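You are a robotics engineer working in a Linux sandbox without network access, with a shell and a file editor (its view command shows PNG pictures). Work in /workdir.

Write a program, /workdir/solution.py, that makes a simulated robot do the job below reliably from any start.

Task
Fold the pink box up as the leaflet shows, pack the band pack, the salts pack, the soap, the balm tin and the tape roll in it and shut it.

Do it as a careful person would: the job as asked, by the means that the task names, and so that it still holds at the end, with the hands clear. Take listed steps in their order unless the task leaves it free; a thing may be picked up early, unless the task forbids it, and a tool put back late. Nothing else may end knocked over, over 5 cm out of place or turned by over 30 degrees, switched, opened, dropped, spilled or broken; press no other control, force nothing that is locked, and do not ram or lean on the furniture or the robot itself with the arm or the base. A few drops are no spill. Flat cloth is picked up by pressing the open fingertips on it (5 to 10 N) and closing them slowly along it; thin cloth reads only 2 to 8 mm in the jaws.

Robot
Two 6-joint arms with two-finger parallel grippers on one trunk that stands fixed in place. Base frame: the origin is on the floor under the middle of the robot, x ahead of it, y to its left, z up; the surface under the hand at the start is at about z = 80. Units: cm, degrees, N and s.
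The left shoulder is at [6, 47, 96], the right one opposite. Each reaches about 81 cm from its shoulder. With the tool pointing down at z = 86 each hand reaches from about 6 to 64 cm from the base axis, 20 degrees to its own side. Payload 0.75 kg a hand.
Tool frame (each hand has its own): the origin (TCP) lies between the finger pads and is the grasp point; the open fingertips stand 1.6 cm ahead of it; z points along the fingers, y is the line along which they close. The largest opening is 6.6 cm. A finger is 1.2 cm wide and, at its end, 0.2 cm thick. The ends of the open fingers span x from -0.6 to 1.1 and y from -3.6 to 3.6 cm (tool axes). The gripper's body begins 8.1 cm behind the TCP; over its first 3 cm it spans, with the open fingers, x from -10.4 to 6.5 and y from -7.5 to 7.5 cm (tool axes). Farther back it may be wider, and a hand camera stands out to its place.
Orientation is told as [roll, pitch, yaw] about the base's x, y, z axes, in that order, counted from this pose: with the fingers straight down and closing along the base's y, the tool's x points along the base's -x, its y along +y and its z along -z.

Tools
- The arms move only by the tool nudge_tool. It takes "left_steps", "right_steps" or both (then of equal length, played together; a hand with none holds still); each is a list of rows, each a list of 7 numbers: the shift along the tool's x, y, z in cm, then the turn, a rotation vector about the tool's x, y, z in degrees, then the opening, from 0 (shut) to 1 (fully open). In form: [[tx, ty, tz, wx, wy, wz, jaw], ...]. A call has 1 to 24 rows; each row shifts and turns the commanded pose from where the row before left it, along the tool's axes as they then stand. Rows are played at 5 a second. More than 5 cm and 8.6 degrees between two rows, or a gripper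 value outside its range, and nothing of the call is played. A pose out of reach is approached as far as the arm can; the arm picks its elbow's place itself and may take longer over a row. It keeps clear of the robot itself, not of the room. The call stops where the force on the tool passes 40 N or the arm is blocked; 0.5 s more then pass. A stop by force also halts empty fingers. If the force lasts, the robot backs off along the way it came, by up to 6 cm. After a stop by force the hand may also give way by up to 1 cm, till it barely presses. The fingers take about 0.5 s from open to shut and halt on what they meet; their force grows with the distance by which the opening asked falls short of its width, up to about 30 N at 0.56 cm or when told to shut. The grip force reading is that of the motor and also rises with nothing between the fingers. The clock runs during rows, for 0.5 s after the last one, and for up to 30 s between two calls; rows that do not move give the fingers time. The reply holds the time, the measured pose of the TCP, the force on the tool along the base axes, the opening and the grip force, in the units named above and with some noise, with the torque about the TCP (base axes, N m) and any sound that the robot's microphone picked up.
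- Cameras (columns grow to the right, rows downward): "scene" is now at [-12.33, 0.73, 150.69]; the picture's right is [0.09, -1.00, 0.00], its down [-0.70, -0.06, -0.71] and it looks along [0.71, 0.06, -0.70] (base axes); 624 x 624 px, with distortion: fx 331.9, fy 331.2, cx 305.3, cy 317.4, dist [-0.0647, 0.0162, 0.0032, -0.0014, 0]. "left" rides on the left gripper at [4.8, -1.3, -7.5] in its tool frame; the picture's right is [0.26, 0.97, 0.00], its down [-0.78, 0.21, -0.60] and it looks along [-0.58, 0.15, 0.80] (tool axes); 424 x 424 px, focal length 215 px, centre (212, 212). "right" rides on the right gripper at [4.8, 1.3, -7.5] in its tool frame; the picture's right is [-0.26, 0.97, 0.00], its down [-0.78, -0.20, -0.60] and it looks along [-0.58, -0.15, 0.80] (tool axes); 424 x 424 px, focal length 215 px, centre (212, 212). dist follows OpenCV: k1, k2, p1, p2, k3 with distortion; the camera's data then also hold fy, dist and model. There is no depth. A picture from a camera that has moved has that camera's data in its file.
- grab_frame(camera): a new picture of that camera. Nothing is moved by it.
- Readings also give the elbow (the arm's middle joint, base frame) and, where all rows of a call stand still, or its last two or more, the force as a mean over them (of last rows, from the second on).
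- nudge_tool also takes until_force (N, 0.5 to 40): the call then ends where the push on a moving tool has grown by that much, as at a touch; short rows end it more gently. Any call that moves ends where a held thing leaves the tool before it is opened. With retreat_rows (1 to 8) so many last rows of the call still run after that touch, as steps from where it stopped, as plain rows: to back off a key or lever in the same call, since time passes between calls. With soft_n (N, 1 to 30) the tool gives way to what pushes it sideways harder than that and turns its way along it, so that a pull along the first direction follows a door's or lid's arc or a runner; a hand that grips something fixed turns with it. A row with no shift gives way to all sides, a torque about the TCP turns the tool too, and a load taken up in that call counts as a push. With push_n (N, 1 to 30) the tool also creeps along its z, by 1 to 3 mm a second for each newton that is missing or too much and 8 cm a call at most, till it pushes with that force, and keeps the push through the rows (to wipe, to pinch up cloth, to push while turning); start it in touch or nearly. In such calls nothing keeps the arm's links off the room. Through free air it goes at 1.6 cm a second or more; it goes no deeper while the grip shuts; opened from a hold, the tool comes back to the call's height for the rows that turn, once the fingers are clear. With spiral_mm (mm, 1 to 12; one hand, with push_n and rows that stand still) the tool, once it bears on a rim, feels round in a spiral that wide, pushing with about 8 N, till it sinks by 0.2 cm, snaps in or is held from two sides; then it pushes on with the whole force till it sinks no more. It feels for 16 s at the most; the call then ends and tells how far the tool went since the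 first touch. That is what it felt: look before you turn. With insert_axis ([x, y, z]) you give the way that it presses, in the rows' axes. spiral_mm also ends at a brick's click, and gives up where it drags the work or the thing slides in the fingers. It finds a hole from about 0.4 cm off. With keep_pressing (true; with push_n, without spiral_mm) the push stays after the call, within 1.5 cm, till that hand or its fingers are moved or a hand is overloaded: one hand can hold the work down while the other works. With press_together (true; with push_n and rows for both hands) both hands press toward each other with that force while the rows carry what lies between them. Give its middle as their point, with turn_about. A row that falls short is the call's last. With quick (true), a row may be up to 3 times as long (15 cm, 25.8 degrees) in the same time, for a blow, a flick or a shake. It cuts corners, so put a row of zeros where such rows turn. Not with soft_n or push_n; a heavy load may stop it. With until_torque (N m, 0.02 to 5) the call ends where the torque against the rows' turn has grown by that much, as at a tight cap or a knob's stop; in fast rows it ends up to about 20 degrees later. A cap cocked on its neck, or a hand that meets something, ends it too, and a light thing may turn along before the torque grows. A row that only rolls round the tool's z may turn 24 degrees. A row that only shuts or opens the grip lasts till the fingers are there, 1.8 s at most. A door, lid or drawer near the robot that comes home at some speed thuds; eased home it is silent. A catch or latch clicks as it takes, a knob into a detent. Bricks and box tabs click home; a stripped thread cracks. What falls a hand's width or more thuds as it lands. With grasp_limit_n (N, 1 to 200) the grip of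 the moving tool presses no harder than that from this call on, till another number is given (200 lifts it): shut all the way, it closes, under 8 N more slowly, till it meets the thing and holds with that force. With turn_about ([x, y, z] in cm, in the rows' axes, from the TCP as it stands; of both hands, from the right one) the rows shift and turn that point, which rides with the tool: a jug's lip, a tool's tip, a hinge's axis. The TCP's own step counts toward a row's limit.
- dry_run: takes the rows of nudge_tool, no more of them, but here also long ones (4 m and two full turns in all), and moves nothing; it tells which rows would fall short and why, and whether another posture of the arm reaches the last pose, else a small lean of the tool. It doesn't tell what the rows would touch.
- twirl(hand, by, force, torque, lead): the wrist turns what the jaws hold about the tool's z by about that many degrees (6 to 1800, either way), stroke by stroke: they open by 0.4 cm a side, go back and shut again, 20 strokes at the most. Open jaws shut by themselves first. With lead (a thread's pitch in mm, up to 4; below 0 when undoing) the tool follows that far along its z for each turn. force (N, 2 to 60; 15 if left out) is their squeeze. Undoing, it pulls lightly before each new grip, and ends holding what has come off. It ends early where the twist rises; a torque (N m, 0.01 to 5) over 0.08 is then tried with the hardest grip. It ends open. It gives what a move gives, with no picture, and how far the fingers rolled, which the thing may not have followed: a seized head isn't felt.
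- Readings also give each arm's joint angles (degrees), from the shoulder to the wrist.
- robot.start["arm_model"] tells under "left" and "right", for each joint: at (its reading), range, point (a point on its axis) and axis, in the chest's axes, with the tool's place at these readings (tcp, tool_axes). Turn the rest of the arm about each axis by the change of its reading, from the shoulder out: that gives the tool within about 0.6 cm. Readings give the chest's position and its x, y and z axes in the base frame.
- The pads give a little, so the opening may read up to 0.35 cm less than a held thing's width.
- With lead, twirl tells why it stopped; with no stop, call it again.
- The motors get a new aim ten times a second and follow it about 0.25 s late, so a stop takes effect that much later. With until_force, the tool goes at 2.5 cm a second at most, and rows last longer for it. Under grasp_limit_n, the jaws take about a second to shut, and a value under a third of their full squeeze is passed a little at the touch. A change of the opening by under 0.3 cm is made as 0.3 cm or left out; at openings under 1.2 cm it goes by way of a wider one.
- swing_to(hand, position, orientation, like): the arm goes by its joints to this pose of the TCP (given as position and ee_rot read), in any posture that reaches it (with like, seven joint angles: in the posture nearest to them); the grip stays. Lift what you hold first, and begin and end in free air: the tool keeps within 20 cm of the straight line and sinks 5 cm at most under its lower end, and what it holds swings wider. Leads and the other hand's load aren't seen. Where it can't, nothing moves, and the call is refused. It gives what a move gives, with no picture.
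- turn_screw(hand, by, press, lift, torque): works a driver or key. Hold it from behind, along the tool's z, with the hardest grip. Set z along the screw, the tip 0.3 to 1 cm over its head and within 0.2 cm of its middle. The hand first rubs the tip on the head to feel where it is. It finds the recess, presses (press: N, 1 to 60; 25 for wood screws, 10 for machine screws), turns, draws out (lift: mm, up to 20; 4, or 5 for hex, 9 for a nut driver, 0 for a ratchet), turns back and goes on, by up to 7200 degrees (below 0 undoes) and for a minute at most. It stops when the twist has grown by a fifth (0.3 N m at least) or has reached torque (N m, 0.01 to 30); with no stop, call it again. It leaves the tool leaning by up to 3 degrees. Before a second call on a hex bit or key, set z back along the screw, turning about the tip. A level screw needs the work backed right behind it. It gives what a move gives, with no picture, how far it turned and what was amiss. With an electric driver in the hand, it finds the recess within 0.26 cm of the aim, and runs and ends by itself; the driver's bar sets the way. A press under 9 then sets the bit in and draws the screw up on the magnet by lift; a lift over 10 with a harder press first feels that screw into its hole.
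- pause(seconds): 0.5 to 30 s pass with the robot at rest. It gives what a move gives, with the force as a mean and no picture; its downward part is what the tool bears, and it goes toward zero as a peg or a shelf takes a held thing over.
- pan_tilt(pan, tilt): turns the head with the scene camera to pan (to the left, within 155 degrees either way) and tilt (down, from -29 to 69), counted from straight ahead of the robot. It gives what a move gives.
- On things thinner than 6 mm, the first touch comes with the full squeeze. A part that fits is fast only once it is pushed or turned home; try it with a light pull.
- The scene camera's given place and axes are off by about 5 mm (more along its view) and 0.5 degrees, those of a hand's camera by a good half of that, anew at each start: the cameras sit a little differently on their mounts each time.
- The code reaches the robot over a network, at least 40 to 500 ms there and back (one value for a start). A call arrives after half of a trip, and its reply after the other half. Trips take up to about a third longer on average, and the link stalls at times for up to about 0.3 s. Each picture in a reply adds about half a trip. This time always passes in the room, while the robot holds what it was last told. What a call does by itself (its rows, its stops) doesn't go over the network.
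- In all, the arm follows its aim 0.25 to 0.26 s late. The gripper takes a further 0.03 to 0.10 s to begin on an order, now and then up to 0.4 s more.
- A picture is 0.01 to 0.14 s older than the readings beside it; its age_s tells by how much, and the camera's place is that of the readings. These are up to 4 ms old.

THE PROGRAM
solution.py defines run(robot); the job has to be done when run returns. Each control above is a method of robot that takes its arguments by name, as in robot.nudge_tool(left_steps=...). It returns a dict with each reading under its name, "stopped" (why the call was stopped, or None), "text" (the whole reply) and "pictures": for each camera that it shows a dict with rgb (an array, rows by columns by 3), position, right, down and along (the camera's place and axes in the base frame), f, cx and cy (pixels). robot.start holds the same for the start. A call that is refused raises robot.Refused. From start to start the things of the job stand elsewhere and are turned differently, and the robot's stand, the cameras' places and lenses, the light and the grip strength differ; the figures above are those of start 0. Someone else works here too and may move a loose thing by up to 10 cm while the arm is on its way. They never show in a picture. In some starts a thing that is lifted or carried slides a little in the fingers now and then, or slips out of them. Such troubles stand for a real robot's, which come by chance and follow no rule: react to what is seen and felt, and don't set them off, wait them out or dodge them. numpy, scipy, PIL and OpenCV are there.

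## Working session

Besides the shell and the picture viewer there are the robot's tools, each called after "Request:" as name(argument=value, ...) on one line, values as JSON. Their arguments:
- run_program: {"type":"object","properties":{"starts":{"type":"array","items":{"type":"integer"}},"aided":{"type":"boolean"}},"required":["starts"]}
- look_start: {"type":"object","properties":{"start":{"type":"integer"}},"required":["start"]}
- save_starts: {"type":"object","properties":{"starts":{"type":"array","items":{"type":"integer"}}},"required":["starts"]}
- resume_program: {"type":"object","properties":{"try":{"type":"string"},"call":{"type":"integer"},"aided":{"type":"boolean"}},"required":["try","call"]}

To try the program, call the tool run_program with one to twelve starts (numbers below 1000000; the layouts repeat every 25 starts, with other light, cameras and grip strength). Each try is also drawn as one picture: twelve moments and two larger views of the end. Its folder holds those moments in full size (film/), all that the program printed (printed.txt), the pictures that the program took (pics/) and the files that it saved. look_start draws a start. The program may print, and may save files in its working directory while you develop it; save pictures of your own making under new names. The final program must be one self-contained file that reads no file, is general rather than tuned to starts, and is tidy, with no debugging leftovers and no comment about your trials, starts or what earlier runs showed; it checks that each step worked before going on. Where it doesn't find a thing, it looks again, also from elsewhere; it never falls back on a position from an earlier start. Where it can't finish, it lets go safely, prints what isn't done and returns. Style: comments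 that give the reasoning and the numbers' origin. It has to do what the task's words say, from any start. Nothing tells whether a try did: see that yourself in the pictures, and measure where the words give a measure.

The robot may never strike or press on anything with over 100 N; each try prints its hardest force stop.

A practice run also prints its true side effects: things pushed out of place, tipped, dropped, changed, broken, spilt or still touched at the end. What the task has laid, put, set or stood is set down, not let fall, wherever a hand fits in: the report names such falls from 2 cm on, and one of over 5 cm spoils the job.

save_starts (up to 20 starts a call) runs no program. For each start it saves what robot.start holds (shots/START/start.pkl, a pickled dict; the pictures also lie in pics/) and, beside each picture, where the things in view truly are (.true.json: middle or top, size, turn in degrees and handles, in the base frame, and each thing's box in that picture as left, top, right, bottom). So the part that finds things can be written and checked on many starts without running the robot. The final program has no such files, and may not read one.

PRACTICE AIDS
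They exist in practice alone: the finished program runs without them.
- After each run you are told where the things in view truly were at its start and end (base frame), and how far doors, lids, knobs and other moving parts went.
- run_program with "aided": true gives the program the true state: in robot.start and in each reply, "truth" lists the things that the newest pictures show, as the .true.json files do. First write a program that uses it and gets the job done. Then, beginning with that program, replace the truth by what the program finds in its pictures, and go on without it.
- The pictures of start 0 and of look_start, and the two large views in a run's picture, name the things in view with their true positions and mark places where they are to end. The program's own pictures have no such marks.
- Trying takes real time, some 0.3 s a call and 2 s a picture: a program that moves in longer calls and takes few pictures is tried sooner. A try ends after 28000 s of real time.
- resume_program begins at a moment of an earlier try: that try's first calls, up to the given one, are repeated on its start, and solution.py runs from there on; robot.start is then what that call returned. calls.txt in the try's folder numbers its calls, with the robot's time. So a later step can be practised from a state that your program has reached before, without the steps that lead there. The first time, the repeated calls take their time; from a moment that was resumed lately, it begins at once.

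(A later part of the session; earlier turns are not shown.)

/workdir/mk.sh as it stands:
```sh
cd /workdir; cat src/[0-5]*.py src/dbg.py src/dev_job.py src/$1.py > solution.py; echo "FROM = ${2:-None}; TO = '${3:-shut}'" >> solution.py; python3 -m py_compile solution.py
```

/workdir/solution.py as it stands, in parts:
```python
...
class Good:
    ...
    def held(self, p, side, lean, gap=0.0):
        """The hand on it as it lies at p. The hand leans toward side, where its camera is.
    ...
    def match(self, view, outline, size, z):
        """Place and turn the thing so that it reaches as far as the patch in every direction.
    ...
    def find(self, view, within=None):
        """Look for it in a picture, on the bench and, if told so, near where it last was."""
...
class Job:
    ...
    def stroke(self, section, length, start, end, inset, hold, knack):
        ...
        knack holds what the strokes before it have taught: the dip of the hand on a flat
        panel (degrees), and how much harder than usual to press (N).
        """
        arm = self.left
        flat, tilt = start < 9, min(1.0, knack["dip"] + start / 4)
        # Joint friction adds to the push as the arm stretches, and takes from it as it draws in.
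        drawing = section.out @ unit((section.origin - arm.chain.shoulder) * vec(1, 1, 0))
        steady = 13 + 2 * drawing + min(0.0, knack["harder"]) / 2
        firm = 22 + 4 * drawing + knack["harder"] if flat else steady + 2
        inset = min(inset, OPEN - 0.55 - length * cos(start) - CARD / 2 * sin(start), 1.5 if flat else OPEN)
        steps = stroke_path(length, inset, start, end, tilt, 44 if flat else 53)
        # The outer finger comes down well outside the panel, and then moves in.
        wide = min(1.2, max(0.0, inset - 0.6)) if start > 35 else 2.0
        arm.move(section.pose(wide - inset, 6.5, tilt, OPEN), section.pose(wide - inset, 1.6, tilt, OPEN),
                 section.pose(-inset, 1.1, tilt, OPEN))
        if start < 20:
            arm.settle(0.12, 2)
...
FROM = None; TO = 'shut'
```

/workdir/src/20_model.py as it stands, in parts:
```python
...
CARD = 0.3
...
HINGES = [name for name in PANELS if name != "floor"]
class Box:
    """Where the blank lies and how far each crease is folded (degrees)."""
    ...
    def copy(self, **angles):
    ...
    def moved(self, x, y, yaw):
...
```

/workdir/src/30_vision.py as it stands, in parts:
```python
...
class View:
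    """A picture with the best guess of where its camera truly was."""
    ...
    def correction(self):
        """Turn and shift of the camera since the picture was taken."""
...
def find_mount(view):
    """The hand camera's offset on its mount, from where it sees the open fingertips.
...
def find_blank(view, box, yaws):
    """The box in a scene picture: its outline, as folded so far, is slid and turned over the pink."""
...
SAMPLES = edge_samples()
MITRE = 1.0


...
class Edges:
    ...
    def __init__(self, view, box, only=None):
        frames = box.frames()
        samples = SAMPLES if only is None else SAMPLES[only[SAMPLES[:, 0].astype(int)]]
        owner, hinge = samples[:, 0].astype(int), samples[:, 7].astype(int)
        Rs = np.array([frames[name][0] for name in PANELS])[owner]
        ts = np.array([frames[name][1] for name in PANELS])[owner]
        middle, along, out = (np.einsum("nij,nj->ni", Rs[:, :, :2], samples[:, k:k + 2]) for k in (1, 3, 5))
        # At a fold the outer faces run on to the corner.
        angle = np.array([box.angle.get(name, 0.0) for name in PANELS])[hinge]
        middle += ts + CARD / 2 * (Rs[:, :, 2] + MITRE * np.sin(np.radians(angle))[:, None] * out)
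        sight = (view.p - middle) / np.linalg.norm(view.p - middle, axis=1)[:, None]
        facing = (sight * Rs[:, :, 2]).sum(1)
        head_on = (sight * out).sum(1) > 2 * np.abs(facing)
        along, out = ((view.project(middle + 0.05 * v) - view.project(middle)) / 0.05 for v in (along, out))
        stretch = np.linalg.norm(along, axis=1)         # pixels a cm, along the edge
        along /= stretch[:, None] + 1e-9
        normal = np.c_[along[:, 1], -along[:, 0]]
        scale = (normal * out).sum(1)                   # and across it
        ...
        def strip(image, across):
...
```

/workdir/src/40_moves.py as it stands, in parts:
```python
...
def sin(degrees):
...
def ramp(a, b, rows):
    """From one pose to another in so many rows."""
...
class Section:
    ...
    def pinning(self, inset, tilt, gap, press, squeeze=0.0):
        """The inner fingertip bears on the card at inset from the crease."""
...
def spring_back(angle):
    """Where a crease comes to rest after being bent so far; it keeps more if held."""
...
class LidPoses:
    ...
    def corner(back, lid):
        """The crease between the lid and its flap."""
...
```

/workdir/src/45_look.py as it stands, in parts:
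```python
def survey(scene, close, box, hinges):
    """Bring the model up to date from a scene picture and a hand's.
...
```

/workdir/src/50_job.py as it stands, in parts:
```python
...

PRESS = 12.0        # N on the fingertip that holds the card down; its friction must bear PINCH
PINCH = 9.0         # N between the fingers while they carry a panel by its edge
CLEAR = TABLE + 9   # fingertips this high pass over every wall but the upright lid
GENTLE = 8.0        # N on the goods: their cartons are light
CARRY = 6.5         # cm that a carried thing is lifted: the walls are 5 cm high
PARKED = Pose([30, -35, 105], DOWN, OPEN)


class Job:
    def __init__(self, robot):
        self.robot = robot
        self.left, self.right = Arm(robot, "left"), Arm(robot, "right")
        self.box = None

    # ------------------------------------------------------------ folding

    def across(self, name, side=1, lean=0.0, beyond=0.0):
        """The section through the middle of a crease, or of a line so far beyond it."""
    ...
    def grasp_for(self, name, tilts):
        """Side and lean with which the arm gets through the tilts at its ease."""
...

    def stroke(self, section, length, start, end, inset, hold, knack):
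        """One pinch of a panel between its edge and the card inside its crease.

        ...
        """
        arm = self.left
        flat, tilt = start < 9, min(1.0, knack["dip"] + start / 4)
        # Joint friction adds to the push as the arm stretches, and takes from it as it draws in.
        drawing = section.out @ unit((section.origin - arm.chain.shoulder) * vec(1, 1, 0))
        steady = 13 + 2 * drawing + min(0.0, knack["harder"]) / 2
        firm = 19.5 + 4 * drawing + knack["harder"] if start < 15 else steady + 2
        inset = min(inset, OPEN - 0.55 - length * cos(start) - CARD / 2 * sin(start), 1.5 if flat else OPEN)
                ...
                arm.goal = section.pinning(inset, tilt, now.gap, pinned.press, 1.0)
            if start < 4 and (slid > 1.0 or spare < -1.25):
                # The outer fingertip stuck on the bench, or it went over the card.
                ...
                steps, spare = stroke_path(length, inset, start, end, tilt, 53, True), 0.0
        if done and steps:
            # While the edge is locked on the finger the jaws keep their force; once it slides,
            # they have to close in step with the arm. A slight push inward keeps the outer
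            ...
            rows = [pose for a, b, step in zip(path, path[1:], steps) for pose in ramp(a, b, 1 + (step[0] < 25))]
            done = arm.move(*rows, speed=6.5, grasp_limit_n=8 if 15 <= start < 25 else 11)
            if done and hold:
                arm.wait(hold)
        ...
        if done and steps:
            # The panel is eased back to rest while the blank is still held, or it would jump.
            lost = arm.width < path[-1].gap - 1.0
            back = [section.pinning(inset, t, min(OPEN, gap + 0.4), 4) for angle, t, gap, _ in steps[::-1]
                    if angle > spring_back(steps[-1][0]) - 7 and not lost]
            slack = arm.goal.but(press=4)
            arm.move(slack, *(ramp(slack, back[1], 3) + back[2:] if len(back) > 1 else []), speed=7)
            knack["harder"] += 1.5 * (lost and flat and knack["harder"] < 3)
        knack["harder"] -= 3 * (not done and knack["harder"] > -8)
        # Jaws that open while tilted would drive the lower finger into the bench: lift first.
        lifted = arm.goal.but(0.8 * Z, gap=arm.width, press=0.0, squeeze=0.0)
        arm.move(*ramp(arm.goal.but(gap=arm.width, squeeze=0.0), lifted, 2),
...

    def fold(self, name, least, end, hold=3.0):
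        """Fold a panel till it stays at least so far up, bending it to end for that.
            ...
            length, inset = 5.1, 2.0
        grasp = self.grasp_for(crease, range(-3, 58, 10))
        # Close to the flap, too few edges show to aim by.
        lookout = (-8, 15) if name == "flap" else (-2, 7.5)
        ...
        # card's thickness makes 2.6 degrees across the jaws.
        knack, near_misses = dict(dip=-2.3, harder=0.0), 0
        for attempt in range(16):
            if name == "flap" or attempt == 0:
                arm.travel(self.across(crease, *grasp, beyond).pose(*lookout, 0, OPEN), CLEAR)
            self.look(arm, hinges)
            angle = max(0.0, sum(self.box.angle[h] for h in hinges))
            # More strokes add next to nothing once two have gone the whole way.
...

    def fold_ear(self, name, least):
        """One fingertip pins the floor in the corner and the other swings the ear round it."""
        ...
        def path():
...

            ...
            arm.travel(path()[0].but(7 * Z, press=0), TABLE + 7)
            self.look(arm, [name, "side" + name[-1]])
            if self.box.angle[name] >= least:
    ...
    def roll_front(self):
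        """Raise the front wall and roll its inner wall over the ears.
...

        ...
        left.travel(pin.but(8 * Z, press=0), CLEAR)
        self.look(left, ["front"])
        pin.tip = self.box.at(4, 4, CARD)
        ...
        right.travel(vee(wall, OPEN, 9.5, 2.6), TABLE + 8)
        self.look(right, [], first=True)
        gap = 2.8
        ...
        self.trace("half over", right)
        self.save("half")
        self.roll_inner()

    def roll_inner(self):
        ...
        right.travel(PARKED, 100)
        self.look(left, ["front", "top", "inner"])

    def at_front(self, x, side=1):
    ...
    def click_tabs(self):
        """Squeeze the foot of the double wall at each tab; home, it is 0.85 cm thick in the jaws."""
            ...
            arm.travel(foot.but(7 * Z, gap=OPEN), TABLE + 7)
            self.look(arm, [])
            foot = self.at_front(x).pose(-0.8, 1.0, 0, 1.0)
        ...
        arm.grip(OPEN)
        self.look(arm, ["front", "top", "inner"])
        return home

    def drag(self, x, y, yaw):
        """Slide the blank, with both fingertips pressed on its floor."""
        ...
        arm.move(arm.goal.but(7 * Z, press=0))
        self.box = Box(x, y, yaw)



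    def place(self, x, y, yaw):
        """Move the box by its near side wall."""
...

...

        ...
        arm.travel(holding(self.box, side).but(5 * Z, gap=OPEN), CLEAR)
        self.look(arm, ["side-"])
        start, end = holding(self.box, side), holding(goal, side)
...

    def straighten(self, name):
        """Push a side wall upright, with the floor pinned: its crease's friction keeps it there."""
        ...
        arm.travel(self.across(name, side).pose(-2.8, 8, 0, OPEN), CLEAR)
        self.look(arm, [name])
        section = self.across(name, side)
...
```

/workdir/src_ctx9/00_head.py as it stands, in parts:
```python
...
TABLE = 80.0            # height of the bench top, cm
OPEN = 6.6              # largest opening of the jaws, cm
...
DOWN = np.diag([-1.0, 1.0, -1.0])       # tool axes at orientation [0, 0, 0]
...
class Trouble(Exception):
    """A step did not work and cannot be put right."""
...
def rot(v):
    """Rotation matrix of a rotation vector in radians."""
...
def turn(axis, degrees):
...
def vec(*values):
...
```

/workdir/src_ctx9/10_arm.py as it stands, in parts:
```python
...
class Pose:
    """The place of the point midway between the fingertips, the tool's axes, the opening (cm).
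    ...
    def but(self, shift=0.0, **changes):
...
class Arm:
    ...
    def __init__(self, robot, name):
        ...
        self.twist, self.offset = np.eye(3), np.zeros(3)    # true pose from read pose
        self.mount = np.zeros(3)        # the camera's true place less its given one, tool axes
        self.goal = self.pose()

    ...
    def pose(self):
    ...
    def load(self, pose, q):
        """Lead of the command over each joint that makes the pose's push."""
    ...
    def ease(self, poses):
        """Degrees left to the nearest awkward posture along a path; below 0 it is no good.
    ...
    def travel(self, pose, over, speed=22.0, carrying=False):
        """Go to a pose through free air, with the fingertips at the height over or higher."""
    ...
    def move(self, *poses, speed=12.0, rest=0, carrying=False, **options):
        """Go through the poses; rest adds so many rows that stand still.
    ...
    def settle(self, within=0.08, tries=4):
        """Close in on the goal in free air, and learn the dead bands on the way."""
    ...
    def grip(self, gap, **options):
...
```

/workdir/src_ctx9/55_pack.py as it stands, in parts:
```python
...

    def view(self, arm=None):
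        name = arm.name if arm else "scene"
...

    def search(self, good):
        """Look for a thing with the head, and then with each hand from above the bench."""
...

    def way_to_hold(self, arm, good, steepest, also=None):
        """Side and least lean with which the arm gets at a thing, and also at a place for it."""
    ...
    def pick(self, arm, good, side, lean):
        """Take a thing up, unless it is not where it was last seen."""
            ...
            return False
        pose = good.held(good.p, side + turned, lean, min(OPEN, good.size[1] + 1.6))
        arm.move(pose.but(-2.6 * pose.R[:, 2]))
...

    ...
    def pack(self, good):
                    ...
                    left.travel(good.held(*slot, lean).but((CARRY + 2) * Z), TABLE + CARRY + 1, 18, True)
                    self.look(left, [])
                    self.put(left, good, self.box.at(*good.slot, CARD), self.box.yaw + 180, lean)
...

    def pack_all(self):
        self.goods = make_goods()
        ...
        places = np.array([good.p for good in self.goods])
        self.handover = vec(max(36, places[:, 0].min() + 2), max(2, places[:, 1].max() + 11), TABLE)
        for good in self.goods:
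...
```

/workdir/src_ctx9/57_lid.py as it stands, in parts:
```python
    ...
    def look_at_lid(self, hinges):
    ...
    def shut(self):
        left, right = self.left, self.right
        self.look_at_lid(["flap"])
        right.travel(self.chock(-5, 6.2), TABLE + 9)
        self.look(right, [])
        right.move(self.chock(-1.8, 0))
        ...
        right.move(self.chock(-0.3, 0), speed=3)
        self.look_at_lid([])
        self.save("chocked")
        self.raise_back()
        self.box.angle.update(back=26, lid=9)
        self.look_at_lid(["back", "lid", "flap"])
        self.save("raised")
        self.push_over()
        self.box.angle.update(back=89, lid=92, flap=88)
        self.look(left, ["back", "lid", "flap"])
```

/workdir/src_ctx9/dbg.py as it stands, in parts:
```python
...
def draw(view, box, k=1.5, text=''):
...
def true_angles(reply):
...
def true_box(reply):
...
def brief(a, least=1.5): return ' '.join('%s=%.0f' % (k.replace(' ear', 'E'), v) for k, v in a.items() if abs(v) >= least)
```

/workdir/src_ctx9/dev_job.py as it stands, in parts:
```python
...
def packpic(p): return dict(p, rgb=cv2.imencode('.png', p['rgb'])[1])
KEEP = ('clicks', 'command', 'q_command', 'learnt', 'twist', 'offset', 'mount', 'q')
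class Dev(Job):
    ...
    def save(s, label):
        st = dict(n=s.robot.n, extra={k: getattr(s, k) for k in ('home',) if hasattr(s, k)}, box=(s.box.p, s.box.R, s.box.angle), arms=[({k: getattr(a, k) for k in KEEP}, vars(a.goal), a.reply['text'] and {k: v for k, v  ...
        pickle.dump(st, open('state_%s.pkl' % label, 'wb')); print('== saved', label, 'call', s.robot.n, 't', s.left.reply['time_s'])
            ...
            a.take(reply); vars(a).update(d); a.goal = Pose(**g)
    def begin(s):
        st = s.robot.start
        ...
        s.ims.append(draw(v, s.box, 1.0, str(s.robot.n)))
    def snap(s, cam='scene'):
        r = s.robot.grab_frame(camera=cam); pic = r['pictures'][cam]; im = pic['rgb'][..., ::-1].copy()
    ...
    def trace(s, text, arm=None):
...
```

```bash
cd /workdir && python3 - <<'E'
s=open('src/30_vision.py').read()
s=s.replace("MITRE = 1.0\n","").replace("MITRE * np.sin(np.radians(angle))[:, None] * out","np.sin(np.radians(angle))[:, None] / 2 * out").replace("# At a fold the outer faces run on to the corner.","# At a fold the outer faces run on a little, round the corner.")
open('src/30_vision.py','w').write(s)
s=open('src/50_job.py').read()
s=s.replace('''        self.box = None

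''','''        self.box, self.head = None, None

    # ------------------------------------------------------------ looking

    def view(self, arm=None):
        name = arm.name if arm else "scene"
        view = View(self.robot.grab_frame(camera=name)["pictures"][name], arm)
        # How far the camera may be off, in degrees and cm; a first sight of the box narrows it.
        off = (1.5 if arm.sighted else 4.0, 0.3) if arm else (0.05, 0.05) if self.head else (0.4, 0.5)
        view.spread = np.repeat([math.radians(off[0]), off[1]], 3)
        if self.head and not arm:
            view.given = view.p, view.R = self.head
            view.pivot = view.p
        return view

    def look(self, arm, hinges=None):
        """Measure the box, and with it where the hand truly is. hinges is as for survey."""
        hinges = hinges or {}
        for attempt in range(4):
            # One picture hardly tells a shift of the hand from a turn, so the shift must not build up.
            arm.offset = 0.8 * arm.offset
            scene, close = self.view(), self.view(arm)
            box = survey(scene, close, self.box, hinges)
            lenient = 0.06 * attempt
            good = scene.found > (0.68 - lenient) * scene.shown and close.found > max(14, (0.52 - lenient) * close.shown)
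            self.looked(arm, scene, close, box, hinges, good)
            if good:
                self.box, self.head, arm.sighted = box, (scene.p, scene.R), True
                arm.twist, arm.offset = rot(close.correction()[0]) @ arm.twist, close.pivot - arm.read_p
            arm.goal = arm.pose().but(gap=arm.goal.gap)
            if good:
                return
            # Look again from higher up, and doubt every crease that has been bent.
            arm.move(arm.goal.but(3 * Z), rest=3)
            hinges = {h: hinges.get(h, (-45, 112)) for h in HINGES if h in hinges or abs(self.box.angle[h]) > 5}
        raise Trouble("the box does not look as it should")

    def find_box(self):
        for arm in (self.left, self.right):
            arm.mount = find_mount(View(self.robot.start["pictures"][arm.name], arm))
        self.right.travel(PARKED, 100)
        self.box = find_blank(self.view(), Box(45, 25, 0), range(-180, 180, 3))
        self.look(self.left)

''',1)
# strokes
s=s.replace('''        flat, tilt = start < 9, min(1.0, knack["dip"] + start / 4)
''','''        # Pictures don't tell a few degrees from none; taking the panel for flat does no harm.
        flat = start < 13
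        start, tilt = (0.0, knack["dip"]) if flat else (start, 1.0)
''')
s=s.replace('+ knack["harder"] if start < 15 else steady + 2','+ knack["harder"] if flat else steady + 2')
s=s.replace("if start < 4 and (slid > 1.0","if flat and (slid > 1.0")
s=s.replace('''            done = arm.move(*rows, speed=6.5, grasp_limit_n=8 if 15 <= start < 25 else 11)
''','''            if flat and knack["pinch"] < 11:
                done, rows = arm.move(*rows[:3], speed=6.5, grasp_limit_n=11), rows[3:]
            pinch = min(knack["pinch"], 11 if flat else 8) if start < 25 else 11
            done = done and arm.move(*rows, speed=6.5, grasp_limit_n=pinch)
''')
a=s.index("        if done and steps:\n            # The panel is eased"); b=s.index("        knack[\"harder\"] -= 3")
s=s[:a]+'''            # The panel is eased back to rest while the blank is still held, or it would jump.
            lost = done and arm.width < path[-1].gap - 1.0
            reached = np.argmin([np.linalg.norm(pose.tip - arm.goal.tip) for pose in path])
            back = [section.pinning(inset, t, min(OPEN, gap + 0.4), 4) for angle, t, gap, _ in steps[reached::-1]
                    if angle > spring_back(steps[reached][0]) - 7 and not lost]
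            slack = arm.goal.but(press=4)
            arm.move(slack, *(ramp(slack, back[1], 3) + back[2:] if len(back) > 1 else []), speed=7)
            if lost and flat:
                knack.update(harder=min(3.0, knack["harder"] + 1.5), pinch=knack["pinch"] + 0.5)
'''+s[b:]
s=s.replace('''        knack, near_misses = dict(dip=-2.3, harder=0.0), 0
''','''        knack, near_misses = dict(dip=-2.3, harder=0.0, pinch=11.0), 0
        if name == "inner":
            # The crease that yields first takes the whole bend. It has to be the one next to
            # the front wall, and a hard pinch would buckle the other.
            knack["pinch"] = 6.5
''')
s=s.replace('''            self.look(arm, hinges)
            angle =''','''            self.look(arm, self.at_stake(crease))
            if np.linalg.norm(self.box.p - station) > 3.5:
                raise Trouble("the box has crept away")
            angle =''')
s=s.replace('''        grasp = self.grasp_for(crease, range(-3, 58, 10))
''','''        grasp, station = self.grasp_for(crease, range(-3, 58, 10)), self.box.p
''')
s=s.replace('''    def stroke(self''','''    def at_stake(self, name):
        """The creases that work on this one may bend, with the angles that they may be at."""
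        angle, sides = self.box.angle, ("side-", "side+")
        hinges = {name: (-45, 112) if "ear" in name else (max(0.0, angle[name] - 35), 112)}
        if name in sides and angle[name] > 25 > angle["front ear" + name[-1]]:
            # A side that is bent right over presses its ears backward.
            hinges.update({ear + name[-1]: (-45, 0) for ear in ("front ear", "back ear")})
        elif "ear" in name and not self.locked:
            hinges = {"side" + name[-1]: (50, 100), **hinges}
        elif name == "front":
            # The wall pushes on the ears, and they on the sides.
            hinges = {**dict.fromkeys(sides, (55, 100)), **hinges}
        return hinges

    def stroke(self''')
s=s.replace('self.box, self.head = None, None','self.box, self.head, self.locked = None, None, False')
s=s.replace('self.look(arm, [name, "side" + name[-1]])','self.look(arm, self.at_stake(name))').replace('self.look(left, ["front"])','self.look(left, self.at_stake("front"))')
s=s.replace('self.look(right, [], first=True)','self.look(right)').replace('self.look(arm, [])','self.look(arm)').replace('self.look(arm, [name])','self.look(arm, self.at_stake(name))')
s=s.replace('self.look(arm, ["side-"])','self.look(arm, {} if self.locked else {"side-": (50, 105)})')
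s=s.replace('''        self.look(left, ["front", "top", "inner"])
''','''        self.box.angle.update(LOCKED)
        self.look(left, {"front": (30, 95), "inner": (0, 100)})
        if self.box.angle["front"] < 80 or not self.click_tabs():
            raise Trouble("the front wall did not lock")
        self.box.angle.update(LOCKED)
        self.locked = True
''').replace('''        self.look(arm, ["front", "top", "inner"])
''','')
s=s.replace('''        self.box = Box(x, y, yaw)



''','''        self.box = self.box.moved(x, y, yaw)
        self.look(arm)

''')
s=s.replace("PARKED = Pose([30, -35, 105], DOWN, OPEN)\n",'''PARKED = Pose([30, -35, 105], DOWN, OPEN)
# The creases as the rolled front wall holds them.
LOCKED = {"side-": 90, "side+": 90, "front ear-": 90, "front ear+": 90, "front": 90, "top": 85, "inner": 95}
''')
s=s.replace("PINCH = 9.0         # N between the fingers while they carry a panel by its edge\n","").replace("; its friction must bear PINCH","")
open('src/50_job.py','w').write(s)
s=open('src/10_arm.py').read()
s=s.replace("        self.mount = np.zeros(3) ","        self.sighted = False\n        self.mount = np.zeros(3) ")
open('src/10_arm.py','w').write(s)
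s=open('src/55_pack.py').read()
a=s.index("    def view("); b=s.index("    def search(")
s=s[:a]+s[b:]
s=s.replace("self.look(left, [])","self.look(left)")
open('src/55_pack.py','w').write(s)
s=open('src/57_lid.py').read()
s=s.replace('self.look_at_lid(["flap"])','self.look_at_lid({"flap": (20, 100)})').replace('self.look(right, [])','self.look(right)').replace('self.look_at_lid([])','self.look_at_lid({})')
s=s.replace('self.look_at_lid(["back", "lid", "flap"])','self.look_at_lid({"back": (0, 50)})').replace("back=26, lid=9","back=27, lid=0")
s=s.replace('self.look(left, ["back", "lid", "flap"])','self.look(left, {"lid": (20, 95)})')
open('src/57_lid.py','w').write(s)
E
cat > src/58_main.py <<'E'

    # ------------------------------------------------------------ the whole job

    def let_go(self):
        """Open both hands where they are, and lift them clear."""
        for arm in (self.left, self.right):
            if arm.goal.tip[2] < CLEAR:
                arm.move(arm.goal.but(0.5 * Z, gap=min(OPEN, arm.width + 1.5), press=0.0, squeeze=0.0), speed=3, rest=2)
                arm.move(arm.goal.but(-7 * arm.goal.R[:, 2]), speed=6)
            arm.grip(OPEN)
        self.right.travel(PARKED, TABLE + 14)

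    def bring(self, x, y):
        """Set the box square at a place, unless it is there."""
        for _ in range(2):
            if abs(self.box.p[0] - x) > 1.2 or abs(self.box.p[1] - y) > 1.5 or abs(self.box.yaw) > 4:
                self.place(x, y, 0)

    def first_side(self, x, y):
        """The near side goes first, as it makes a handle to move the blank by."""
        tilts = range(-3, 58, 10)
        section = self.across("side-", *self.grasp_for("side-", tilts))
        # The strokes shove the blank some 3 cm away from the robot.
        if self.left.ease([section.pinning(4.5, t, 6, 0) for t in tilts]) < 0 or self.box.p[0] < x - 3:
            self.drag(x, y, self.box.yaw)
        self.fold("side-", 88, 150, 10)

    def steps(self):
        """The job in the leaflet's order: what is to be done, where the box has to be, and how.

        Far panels are in reach only with the box at x = 39.5. Near ones have to lie on the
        bench, which is sure to reach as near as the blank did. The box is kept to the left
        while its front wall lies flat by the tray, and then comes within the right arm's reach.
        """
        x, y = self.box.p[:2]
        far, near, left, right = 39.5, np.clip(x, 39.5, 44.5), max(22, y + 1.5), max(22, y - 9.5)
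        return [
            ("fold up the near side", None, lambda: self.first_side(near, left)),
            ("fold up the far side", (far, left), lambda: self.fold("side+", 88, 150, 10)),
            ("fold in the far ears", (far, left), lambda: [self.fold_ear(e + " ear+", 62) for e in ("front", "back")]),
            ("fold in the near ears", (near, left), lambda: [self.fold_ear(e + " ear-", 62) for e in ("front", "back")]),
            ("crease the front wall's top", (far, left), lambda: (self.straighten("side-"), self.fold("inner", 68, 160))),
            ("fold up the front wall", (far, left), lambda: (self.fold("front", 38, 88), self.straighten("side+"))),
            ("roll the front wall over", (far, right), lambda: (self.straighten("side-"), self.roll_front())),
            ("square the far back ear", (far, right), lambda: self.fold_ear("back ear+", 86)),
            ("fold up the far wing", (far, right), lambda: self.fold("wing+", 93, 172, 8)),
            ("fold up the flap", (far, right), lambda: self.fold("flap", 58, 125, 3)),
            ("square the near back ear", (near, right), lambda: self.fold_ear("back ear-", 86)),
            ("fold up the near wing", (near, right), lambda: self.fold("wing-", 93, 172, 8)),
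            ("pack the goods", (far + 0.5, right), self.pack_all),
            ("shut the lid", None, self.shut)]
E
python3 - <<'E'
s=open('/workdir/src/50_job.py').read()
s=s.replace('''        arm = self.left
        side = self.grasp_for(name, [3])[0]
''','''        if self.box.angle[name] > 86:
            return
        arm = self.left
        side = self.grasp_for(name, [3])[0]
''')
open('/workdir/src/50_job.py','w').write(s)
E
grep -n "saved placed" -B8 runs/067_start1/printed.txt | cut -c1-150; grep -n "saved ears" -A3 runs/067_start1/printed.txt | cut -c1-150
```

```text
80-snap ([41.3, 36.5, 80.2], 3.0, 0) top=70 front=39 frontE+=80 frontE-=82 side+=78 side-=83 backE-=75 backE+=70
81-== saved front call 258 t 584.8
82-look 261 q0.85 112 tw [-2.6  0.5  3.3] box [41.  36.6] 3.1 ([41.3, 36.5], 3.0) side+=78
83-   straight err [-0.4  0.  -0.2] w3.6/2.6 gf 4.9 F [5 0 9] [40.6, 36.5] side+=91 frontE+=88
84-look 266 q0.93 127 tw [-3.1  0.8  3.1] box [40.1 36.5] 3.0 ([40.1, 36.5], 3.0) side+=91
85-look 270 q0.74 75 tw [-2.1  0.7  3.9] box [40.2 36.4] 3.0 ([40.1, 36.5], 3.0) side-=83
86-look 279 q0.61 59 tw [-1.4  1.   4.3] box [39.5 22.7] 1.0 ([39.4, 22.7], 1.0) side-=90
87-snap ([39.4, 22.7, 80.2], 1.0, 0) side-=90 frontE-=86 backE-=75 front=37 top=70 frontE+=88 side+=91
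88:== saved placed call 280 t 621.8
52:== saved ears call 171 t 396.9
53-look 175 q0.82 77 tw [-0.9  0.9  4. ] box [41.6 30.2] 24.1 ([41.6, 30.3], 24.0) side-=72
54-look 184 q0.71 69 tw [-1.   0.9  4. ] box [39.5 28.7] 0.0 ([39.5, 28.7], 0.0) side-=89
55-look 187 q0.73 85 tw [-1.2  1.3  3. ] box [39.5 28.7] 0.2 ([39.5, 28.7], 0.0) top=0 inner=0
```

```bash
cd /workdir && python3 - <<'E'
s=open('src/58_main.py').read()
s=s.replace('lambda: (self.straighten("side-"), self.fold("inner", 68, 160))','lambda: self.fold("inner", 68, 160)').replace('lambda: (self.straighten("side-"), self.roll_front())','self.roll_front')
s=s.replace('''        """Set the box square at a place, unless it is there."""
        for _ in range(2):
            if abs(self.box.p[0] - x) > 1.2 or abs(self.box.p[1] - y) > 1.5 or abs(self.box.yaw) > 4:''','''        """Set the box square at a place, unless it is there. That also rights its near side."""
        for attempt in range(2):
            off = max(abs(self.box.p[0] - x) / 1.2, abs(self.box.p[1] - y) / 1.5, abs(self.box.yaw) / 4)
            if off > 1 or attempt == 0 and self.box.angle["side-"] < 84 and not self.locked:''')
open('src/58_main.py','w').write(s)
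E
ls runs/067_start3/pics | tail -22 | tr '\n' ' '; python3 - <<'E'
import cv2,numpy as np,glob
f=sorted(glob.glob('/workdir/runs/067_start3/pics/6[56]*left.png'))
print(f)
cv2.imwrite('/workdir/v/a.png',np.hstack([cv2.imread(x) for x in f[-3:]]))
E
```

```text
729_left.json 729_left.png 737_left.json 737_left.png 738_left.json 738_left.png 740_left.json 740_left.png 742_scene.json 742_scene.png 744_left.json 744_left.png 751_scene.json 751_scene.png 752_left.json 752_left.png 760_left.json 760_left.png 761_left.json 761_left.png 763_left.json 763_left.png ['/workdir/runs/067_start3/pics/651_left.png', '/workdir/runs/067_start3/pics/659_left.png', '/workdir/runs/067_start3/pics/660_left.png', '/workdir/runs/067_start3/pics/662_left.png']
```

View /workdir/v/a.png

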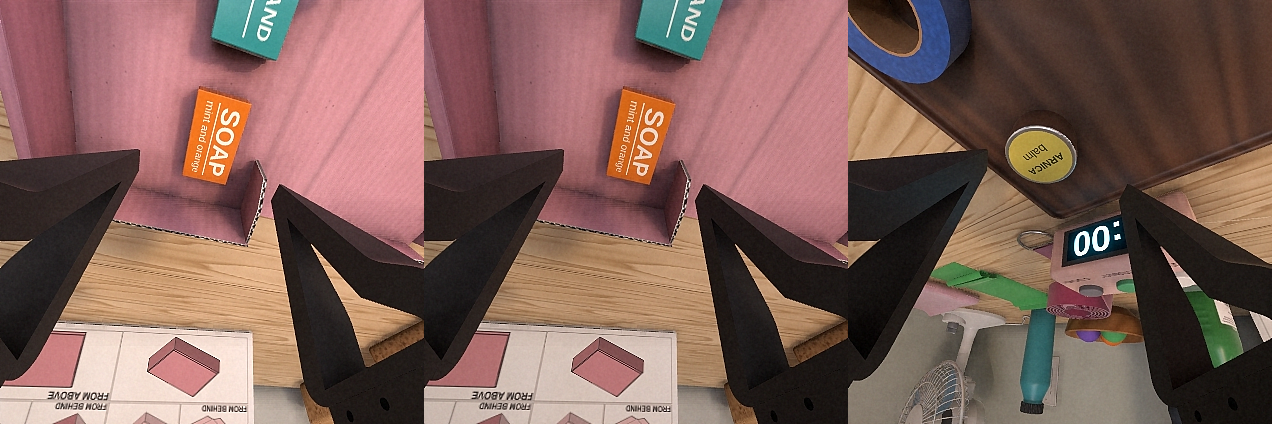

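```bash
cd /workdir && python3 - <<'E'
import cv2,numpy as np,glob
f=[x for x in sorted(glob.glob('/workdir/runs/067_start3/pics/*left.png')) if 678<int(x.split('/')[-1][:3])<705]
print([x[-12:] for x in f])
cv2.imwrite('/workdir/v/a.png',np.hstack([cv2.imread(x) for x in f[-3:]]))
E
python3 - <<'E'
import json
for i in (0,3):
  for d in json.load(open(f'/workdir/shots/{i}/pics/000_scene.true.json'))['things']:
    if any(k in d['name'] for k in ('tape','tray','balm')): print({k:v for k,v in d.items() if k!='box'})
E
```

```text
['679_left.png', '681_left.png', '690_left.png', '699_left.png']
{'name': 'balm tin', 'centre': [39.6, -13.9, 81.3], 'size': [4.4, 4.4, 1.9], 'yaw': -87.0, 'tilt': 0, 'foot_top_z': [80.4, 82.3]}
{'name': 'tape roll', 'centre': [31.1, -14.4, 81.6], 'size': [4.7, 4.5, 2.5], 'yaw': -87.0, 'tilt': 0, 'foot_top_z': [80.4, 82.9]}
{'name': 'dark goods tray', 'centre': [35.4, -9.0, 80.5], 'size': [20.0, 23.0, 1.0], 'yaw': -87.0, 'tilt': 0, 'foot_top_z': [80.0, 81.0]}
{'name': 'balm tin', 'centre': [45.0, -4.2, 81.3], 'size': [4.4, 4.4, 1.9], 'yaw': -90.0, 'tilt': 0, 'foot_top_z': [80.4, 82.3]}
{'name': 'tape roll', 'centre': [36.5, -4.2, 81.6], 'size': [4.7, 4.5, 2.5], 'yaw': -90.0, 'tilt': 0, 'foot_top_z': [80.4, 82.9]}
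{'name': 'dark goods tray', 'centre': [41.0, 1.0, 80.5], 'size': [20.0, 23.0, 1.0], 'yaw': -90.0, 'tilt': 0, 'foot_top_z': [80.0, 81.0]}
```

View /workdir/v/a.png

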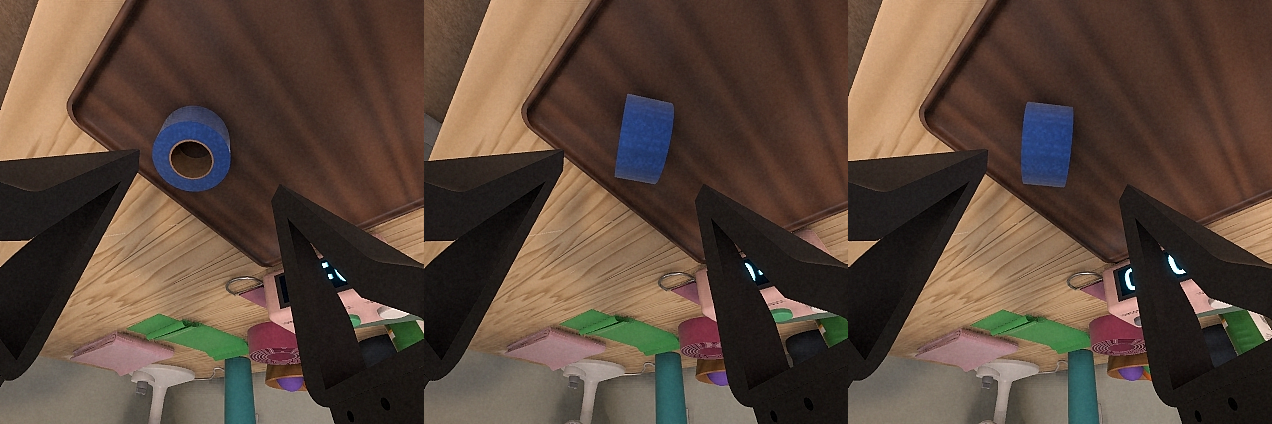

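```bash
cd /workdir && python3 - <<'E'
s=open('src/55_pack.py').read()
a=s.index("        pose = good.held(good.p, side + turned"); b=s.index("    def pack_all(")
s=s[:a]+'''        pose = good.held(good.p, side + turned, lean, min(OPEN, good.size[1] + 1.8))
        arm.move(pose.but(-3.2 * pose.R[:, 2]), speed=8)
        arm.settle(0.15, 2)
        if arm.move(pose, speed=5):
            # Far out, the arm may sink a centimetre past its aim.
            arm.settle(0.35, 3)
            self.trace("around", arm)
            arm.move(pose.but(gap=0), rest=6, grasp_limit_n=GENTLE)
            self.trace("gripped", arm)
            if self.holds(arm, good):
                return True
        arm.grip(pose.gap)
        arm.move(arm.goal.but(-7 * pose.R[:, 2]))
        return False

    @staticmethod
    def holds(arm, good):
        return abs(arm.width - good.size[1] + 0.1) < 0.55 and arm.reply[arm.name + "_finger_force"] > 2.5

    def put(self, arm, good, p, side, lean):
        """Set down what the hand holds. It is pushed a millimetre home, so that it cannot drop."""
        pose = good.held(p, side, lean)
        if not (arm.move(pose.but(CARRY * Z), pose.but(1.2 * Z), speed=8, carrying=True) and self.holds(arm, good)):
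            raise Trouble("the %s slipped out" % good.name)
        arm.settle(0.2, 1)
        arm.move(pose.but(-0.1 * Z), speed=4, rest=2)
        self.trace("down", arm)
        arm.move(arm.goal.but(gap=good.size[1] + 0.8), rest=2)
        arm.move(arm.goal.but(-3.5 * pose.R[:, 2]), arm.goal.but(-8.5 * pose.R[:, 2]))
        arm.grip(OPEN)
        good.p, good.yaw = p, side

    def is_in(self, good):
        """Whether a thing lies in the box, clear of where the wings and the flap will come."""
        if good.p is None:
            return False
        corners = (good.corners(good.size) @ turn(Z, good.yaw).T + good.p - self.box.p) @ self.box.R
        return np.abs(corners[:, 0]).max() < 9.7 and -6.3 < corners[:, 1].min() and corners[:, 1].max() < 7.6

    def pack(self, good):
        left, right = self.left, self.right
        for _ in range(8):
            if good.p is None:
                self.search(good)
            if self.is_in(good):
                return
            slot = self.box.at(*good.slot, CARD), self.box.yaw + 180
            way = self.way_to_hold(left, good, 30, slot)
            if way:
                if self.pick(left, good, *way):
                    lean = way[1]
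                    left.travel(good.held(*slot, lean).but((CARRY + 2) * Z), TABLE + CARRY + 1, 18, True)
                    self.look(left)
                    self.put(left, good, self.box.at(*good.slot, CARD), self.box.yaw + 180, lean)
                    if not good.find(self.view(left), within=4):
                        good.p = None
                    self.trace("packed %s %s" % (self.is_in(good), good.p is not None and (good.p - self.box.p) @ self.box.R))
            else:
                # The right hand brings it to the free bench between the tray and the box.
                spot = self.handover, -110.0
                way = self.way_to_hold(right, good, 35, spot)
                if not way:
                    raise Trouble("the %s is out of reach" % good.name)
                left.travel(Pose(self.box.at(-2, 6, 16), self.box.R @ DOWN, OPEN), CLEAR)
                if self.pick(right, good, *way):
                    right.travel(good.held(*spot, way[1]).but(CARRY * Z), TABLE + CARRY, 18, True)
                    self.put(right, good, *spot, way[1])
                right.travel(PARKED, TABLE + 14)
        raise Trouble("the %s could not be packed" % good.name)

'''+s[b:]
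s=s.replace('''        self.handover = vec(''','''        if self.handover is None:
            self.handover = vec(''')
open('src/55_pack.py','w').write(s)
s=open('src/50_job.py').read()
s=s.replace("self.box, self.head, self.locked = None, None, False","self.box, self.head, self.handover, self.locked = None, None, None, False")
s=s.replace('        self.save("half")\n','')
open('src/50_job.py','w').write(s)
s=open('src/57_lid.py').read()
s=s.replace('        self.save("chocked")\n','').replace('        self.save("raised")\n','')
open('src/57_lid.py','w').write(s)
s=open('src/58_main.py').read()
s=s.replace("    def steps(self):","    def steps(self, x, y):").replace("        x, y = self.box.p[:2]\n","")
s+='''
    def persist(self, what, place, action):
        """Do a step, and begin it anew if it goes wrong."""
        for _ in range(4):
            try:
                if place:
                    self.bring(*place)
                action()
                return True
            except (Trouble, self.robot.Refused) as trouble:
                print("Trying to %s: %s." % (what, trouble))
                self.let_go()
        return False
'''
open('src/58_main.py','w').write(s)
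s=open('src/dev_job.py').read()
a=s.index("    def begin(s):"); b=s.index("    def snap(")
s=s[:a]+'''    def view(s, arm=None):
        v = super().view(arm); r = s.robot.last
        v.raw = r['pictures'][arm.name if arm else 'scene']; v.tr = true_angles(r); v.tb = true_box(r)
        v.cal = (arm.twist, arm.offset, arm.mount) if arm else s.head
        if arm and hasattr(s, 'goods'): s.ims.append(draw(v, None, 1.0, str(s.robot.n)))
        return v
    def looked(s, arm, scene, close, box, hinges, good):
        tr, tb = dict(scene.tr, **close.tr), scene.tb or close.tb
        s.log.append(dict(n=s.robot.n, pic=packpic(close.raw), scene=packpic(scene.raw), known=tr, reply={k: x for k, x in arm.reply.items() if k != 'pictures'}, arm=arm.name, cal=close.cal, head=scene.cal, spreads=(scene.spread, close.spread), p=s.box.p, R=s.box.R, before=dict(s.box.angle), tb=tb, hinges=hinges))
        print('look' if good else 'BADLOOK', s.robot.n, arm.name[0], 's%d/%d h%d/%d' % (scene.found, scene.shown, close.found, close.shown), 'box', box.p[:2].round(1), '%.1f' % box.yaw, '(%s)' % (tb and (box.p[:2] - tb[0][:2]).round(1)),
              ' '.join('%s=%.0f' % (h, box.angle[h]) for h in list(hinges)[::-1 if len(hinges) > 1 and 'back ear' not in list(hinges)[-1] or len(hinges) == 2 else 1]), '| ERR' * bool(tr), brief({h: box.angle[h] - a for h, a in tr.items()}, 6))
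        s.ims.append(draw(close, box, 1.0, str(s.robot.n)))
'''+s[b:]
s=s.replace("('home',)","('home', 'head', 'locked', 'handover')").replace("KEEP = ('clicks',","KEEP = ('sighted', 'clicks',")
open('src/dev_job.py','w').write(s)
E
cat > src/x20.py <<'E'
STEPS = ['side-', 'side+', 'ears+', 'ears-', 'inner', 'front', 'roll', 'be+', 'wing+', 'flap', 'be-', 'wing-', 'packed', 'shut']
def script(J):
    if FROM: J.load(*FROM)
    else:
        J.find_box(); J.home = J.box.p[:2].copy()
    for label, step in list(zip(STEPS, J.steps(*J.home)))[STEPS.index(FROM[1]) + 1 if FROM else 0:STEPS.index(TO) + 1]:
        if not J.persist(*step):
            print('FAILED', label); J.snap(); return
        J.save(label)
    J.snap(); print('DONE')
E
cat > seq.py <<'E'
import sys,re,glob
for d in sorted(glob.glob('/workdir/runs/%s_*'%sys.argv[1])):
    out=[]; last=None
    for l in open(d+'/printed.txt'):
        m=re.match(r'(look|BADLOOK) (\d+) .*\) ([^|]*)',l)
        if m and m.group(1)!='look': out.append('BAD@'+m.group(2))
        if m and m.group(3).strip():
            kv=re.findall(r'([a-z +-]+)=(-?\d+)',m.group(3)); k=kv[0][0].strip().replace('front ear','fE').replace('back ear','bE')
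            out.append((('|'+k+':') if k!=last else '')+kv[0][1]); last=k
        m=re.search(r'STOP (\d+).*at (\d+) N',l)
        if m: out.append('STOP%s@%s'%(m.group(2),m.group(1)))
        if re.match('Trying|FAILED|DONE|.*Error|snap',l): out.append('<'+l.strip()[:150]+'>')
        if 'packed ' in l and 'saved' not in l: out.append(l.split()[1][0])
    print(d[-12:],' '.join(out)); print()
E
sh mk.sh x20
```

```text
(no output)
```

Request:
run_program(starts=[10,0], aided=true)

```text
start 10: the program ran to its end; ended at 1458 s after 821 calls; force stops 2, the hardest at 51 N; side effects: none; picture: runs/075_start10/film.png
truly, at the start (base frame, cm): pink box middle [48.8, 10.9, 80.1], turned -8.0 degrees; band pack middle [47.1, -16.3, 81.5], turned -87.0 degrees; pink box inside top [48.8, 11.0, 80.3], turned -8.0 degrees; salts pack middle [39.7, -16.1, 81.6], turned -94.0 degrees; soap middle [32.4, -16.1, 81.3], turned -88.0 degrees; balm tin middle [43.6, -26.1, 81.3], turned -90.0 degrees; tape roll middle [35.1, -26.1, 81.6], turned -90.0 degrees; pink box left front ear middle [33.7, 2.2, 80.1], turned to -0.0 degrees (shut 90.0, open 0.0); pink box left side middle [35.3, 12.9, 80.1], turned to 0.0 degrees (shut 90.0, open 0.0); pink box left back ear middle [36.9, 23.3, 80.1], turned to 0.0 degrees (shut 90.0, open 0.0); dark goods tray middle [39.6, -20.9, 80.5], turned -90.0 degrees; pink box front wall middle [47.2, 0.3, 80.1], turned to -0.0 degrees (shut 90.0, open 0.0); pink box wall top middle [46.8, -2.4, 80.1], turned to -0.0 degrees (shut 90.0, open 0.0); pink box inner wall middle [46.4, -5.1, 80.1], turned to -0.0 degrees (shut 90.0, open 0.0); pink box back wall middle [50.3, 21.4, 80.1], turned to -0.0 degrees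 (shut 90.0, open 0.0); add key middle [58.1, -20.5, 85.9], slid to -0.0 (shut 0.0, open 0.2)
truly, at the end (base frame, cm): pink box middle [39.6, 22.4, 80.1], turned 0.0 degrees; band pack middle [36.3, 25.5, 81.4], turned 0.0 degrees; pink box inside top [39.6, 22.6, 80.3], turned 0.0 degrees; salts pack middle [33.7, 19.6, 81.5], turned 1.0 degrees; soap middle [43.8, 25.5, 81.2], turned -1.0 degrees; balm tin middle [40.9, 19.8, 81.2], turned 9.0 degrees; tape roll middle [45.8, 19.5, 81.5], turned 0.0 degrees; pink box lid flap middle [39.6, 29.0, 100.4], turned to 23.6 degrees (shut 90.0, open 0.0); pink box wall top middle [39.7, 14.6, 85.1], turned to 89.2 degrees (shut 90.0, open 0.0); pink box left lid wing middle [29.3, 30.0, 91.3], turned to 102.6 degrees (shut 90.0, open 0.0); pink box lid middle [39.6, 31.9, 91.4], turned to 52.8 degrees (shut 90.0, open 0.0); pink box inner wall middle [39.7, 15.0, 82.7], turned to 90.0 degrees (shut 90.0, open 0.0); pink box front wall middle [39.7, 14.3, 82.6], turned to 89.4 degrees (shut 90.0, open 0.0); pink box right lid wing middle [49.9, 30.1, 91.3], turned to 102.7 degrees (shut 90.0, open 0.0); pink box left side middle [28.5, 22.4, 82.6], turned to 91.1 degrees (shut 90.0, open 0.0); pink box right side middle [50.8, 22.5, 82.6], turned to 89.1 degrees (shut 90.0, open 0.0)
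truly, parts that move: pink box left front ear turns from 90 (shut) to 0 (open) degrees: -0 at the start, -51 to 144.6 on the way, 89.6 at the end; pink box left side turns from 90 (shut) to 0 (open) degrees: 0 at the start, 0 to 152.4 on the way, 91.1 at the end; pink box left back ear turns from 90 (shut) to 0 (open) degrees: 0 at the start, -51 to 166.8 on the way, 90.9 at the end; pink box front wall turns from 90 (shut) to 0 (open) degrees: -0 at the start, -0.5 to 90.6 on the way, 89.4 at the end; pink box wall top turns from 90 (shut) to 0 (open) degrees: -0 at the start, -0 to 148.3 on the way, 89.2 at the end; pink box inner wall turns from 90 (shut) to 0 (open) degrees: -0 at the start, -1.1 to 104.7 on the way, 90 at the end; pink box back wall turns from 90 (shut) to 0 (open) degrees: -0 at the start, -0.9 to 90.7 on the way, 85.5 at the end; add key slides from 0 (shut) to 2 (open) mm: -0 at the start, -0 to -0 on the way, -0 at the end

start 0: the program ran to its end; ended at 1882 s after 832 calls; force stops 2, the hardest at 50 N; side effects: none; picture: runs/075_start0/film.png
truly, at the start (base frame, cm): pink box middle [44.4, 25.4, 80.1], turned -34.0 degrees; band pack middle [42.6, -4.0, 81.5], turned -84.0 degrees; pink box inside top [44.5, 25.6, 80.3], turned -34.0 degrees; salts pack middle [35.2, -4.2, 81.6], turned -91.0 degrees; soap middle [27.9, -4.6, 81.3], turned -85.0 degrees; balm tin middle [39.6, -13.9, 81.3], turned -87.0 degrees; tape roll middle [31.1, -14.4, 81.6], turned -87.0 degrees; dark goods tray middle [35.4, -9.0, 80.5], turned -87.0 degrees; add key middle [53.1, -10.5, 85.9], slid to -0.0 (shut 0.0, open 0.2); start key middle [53.1, -14.5, 85.9], slid to -0.0 (shut 0.0, open 0.2); clear key middle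 [53.1, -18.5, 85.9], slid to -0.0 (shut 0.0, open 0.2); hold timer middle [52.5, -14.5, 82.9], turned -90.0 degrees; pink box left front ear middle [27.1, 24.0, 80.1], turned to -0.0 degrees (shut 90.0, open 0.0); pink box wall top middle [37.0, 14.3, 80.1], turned to -0.0 degrees (shut 90.0, open 0.0); pink box front wall middle [38.5, 16.6, 80.1], turned to -0.0 degrees (shut 90.0, open 0.0); pink box inner wall middle [35.4, 12.0, 80.1], turned to -0.0 degrees (shut 90.0, open 0.0)
truly, at the end (base frame, cm): pink box middle [41.6, 12.8, 80.1], turned 1.0 degrees; band pack middle [37.4, 16.0, 81.4], turned -5.0 degrees; pink box inside top [41.6, 12.9, 80.3], turned 1.0 degrees; salts pack middle [35.4, 11.8, 81.5], turned 164.0 degrees; soap middle [45.3, 16.3, 81.2], turned 9.0 degrees; balm tin middle [42.2, 10.5, 81.2], turned -26.0 degrees; tape roll middle [49.1, 12.8, 81.5], turned 15.0 degrees; pink box lid flap middle [41.3, 28.3, 98.7], turned to 84.8 degrees (shut 90.0, open 0.0); pink box lid middle [41.3, 27.3, 90.7], turned to 24.0 degrees (shut 90.0, open 0.0); pink box left lid wing middle [31.1, 25.5, 91.7], turned to 102.7 degrees (shut 90.0, open 0.0); pink box right lid wing middle [51.9, 25.9, 91.7], turned to 94.1 degrees (shut 90.0, open 0.0); strap ring middle [49.7, -24.5, 80.2], turned 0.0 degrees; clear key middle [53.1, -18.5, 85.9], slid to -0.0 (shut 0.0, open 0.2); start key middle [53.1, -14.5, 85.9], slid to -0.0 (shut 0.0, open 0.2); pink box back wall middle [41.4, 22.7, 81.9], turned to 44.1 degrees (shut 90.0, open 0.0); dark goods tray middle [35.4, -9.0, 80.5], turned -87.0 degrees
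truly, parts that move: add key slides from 0 (shut) to 2 (open) mm: -0 at the start, -0 to -0 on the way, -0 at the end; start key slides from 0 (shut) to 2 (open) mm: -0 at the start, -0 to -0 on the way, -0 at the end; clear key slides from 0 (shut) to 2 (open) mm: -0 at the start, -0 to -0 on the way, -0 at the end; pink box left front ear turns from 90 (shut) to 0 (open) degrees: -0 at the start, -42 to 118.4 on the way, 87.6 at the end; pink box wall top turns from 90 (shut) to 0 (open) degrees: -0 at the start, -0 to 141.9 on the way, 70.5 at the end; pink box front wall turns from 90 (shut) to 0 (open) degrees: -0 at the start, -0.1 to 90.6 on the way, 52.9 at the end; pink box inner wall turns from 90 (shut) to 0 (open) degrees: -0 at the start, -1.3 to 109.1 on the way, 49.2 at the end; pink box left side turns from 90 (shut) to 0 (open) degrees: 0 at the start, 0 to 150 on the way, 90.3 at the end
```

```bash
cd /workdir; python3 seq.py 075
```

```text
s/075_start0 |side-:0 2 5 17 38 83 89 91 88 |side+:-0 -0 2 22 38 42 <Trying to fold up the far side: the box has crept away.> |side-:86 89 |side+:40 42 79 90 |side-:87 89 |fE+:-18 80 |bE+:-16 74 |side-:88 89 |fE-:-20 63 |bE-:-18 77 |side-:72 88 |top:2 1 1 12 20 31 78 |side-:89 90 |front:0 20 33 27 41 |side+:80 88 |side-:77 90 |front:42 |inner:90 |bE+:74 94 |wing+:-1 -1 16 35 94 |flap:-0 0 0 12 26 70 BAD@582 |bE-:75 |wing+:95 |bE-:93 |wing-:5 22 73 102 BAD@627 |wing+:107 T T BAD@684 94 T T T |flap:70 BAD@736 |wing+:94 |back:32 STOP45@765 STOP50@766 BAD@771 |lid:95 BAD@774 |wing+:-31 BAD@777 -26 BAD@780 -20 <Trying to shut the lid: a pose is out of the left arm's reach.> BAD@786 |flap:70 BAD@789 |wing+:-30 BAD@792 -28 BAD@795 -23 <Trying to shut the lid: the box does not look as it should.> BAD@802 |flap:70 BAD@805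 |wing+:-30 BAD@808 90 BAD@811 87 <Trying to shut the lid: the box does not look as it should.> BAD@818 |flap:70 BAD@821 |wing+:-40 BAD@824 -28 BAD@827 103 <Trying to shut the lid: the box does not look as it should.> <FAILED shut> <snap ([41.6, 12.8, 80.1], 1.0, 0) flap=85 lid=24 wing-=103 wing+=94 back=44>

/075_start10 |side-:-1 0 4 20 41 82 87 89 91 87 |side+:0 -0 -1 19 41 87 <Trying to fold up the far side: the box has crept away.> |side-:89 90 |side+:84 90 |fE+:-26 74 |bE+:-17 72 |side-:90 91 91 90 |fE-:-26 56 75 |bE-:-29 BAD@250 77 BAD@253 |side-:67 69 BAD@260 62 BAD@263 56 BAD@266 76 69 85 |top:0 7 15 24 50 85 |side-:86 91 |front:-1 18 34 40 |side+:29 91 |side-:84 92 |front:45 |inner:90 |bE+:74 94 |wing+:-0 -0 21 81 65 102 |flap:1 21 61 |bE-:74 97 |wing-:5 STOP51@558 5 STOP40@566 20 81 102 T T T T T |flap:58 |back:28 |lid:90 <snap ([39.6, 22.4, 80.1], 0.0, 0) flap=24 top=89 wing-=103 lid=53 inner=90 front=89 wing+=103 side-=91 side+=89> <DONE>
```

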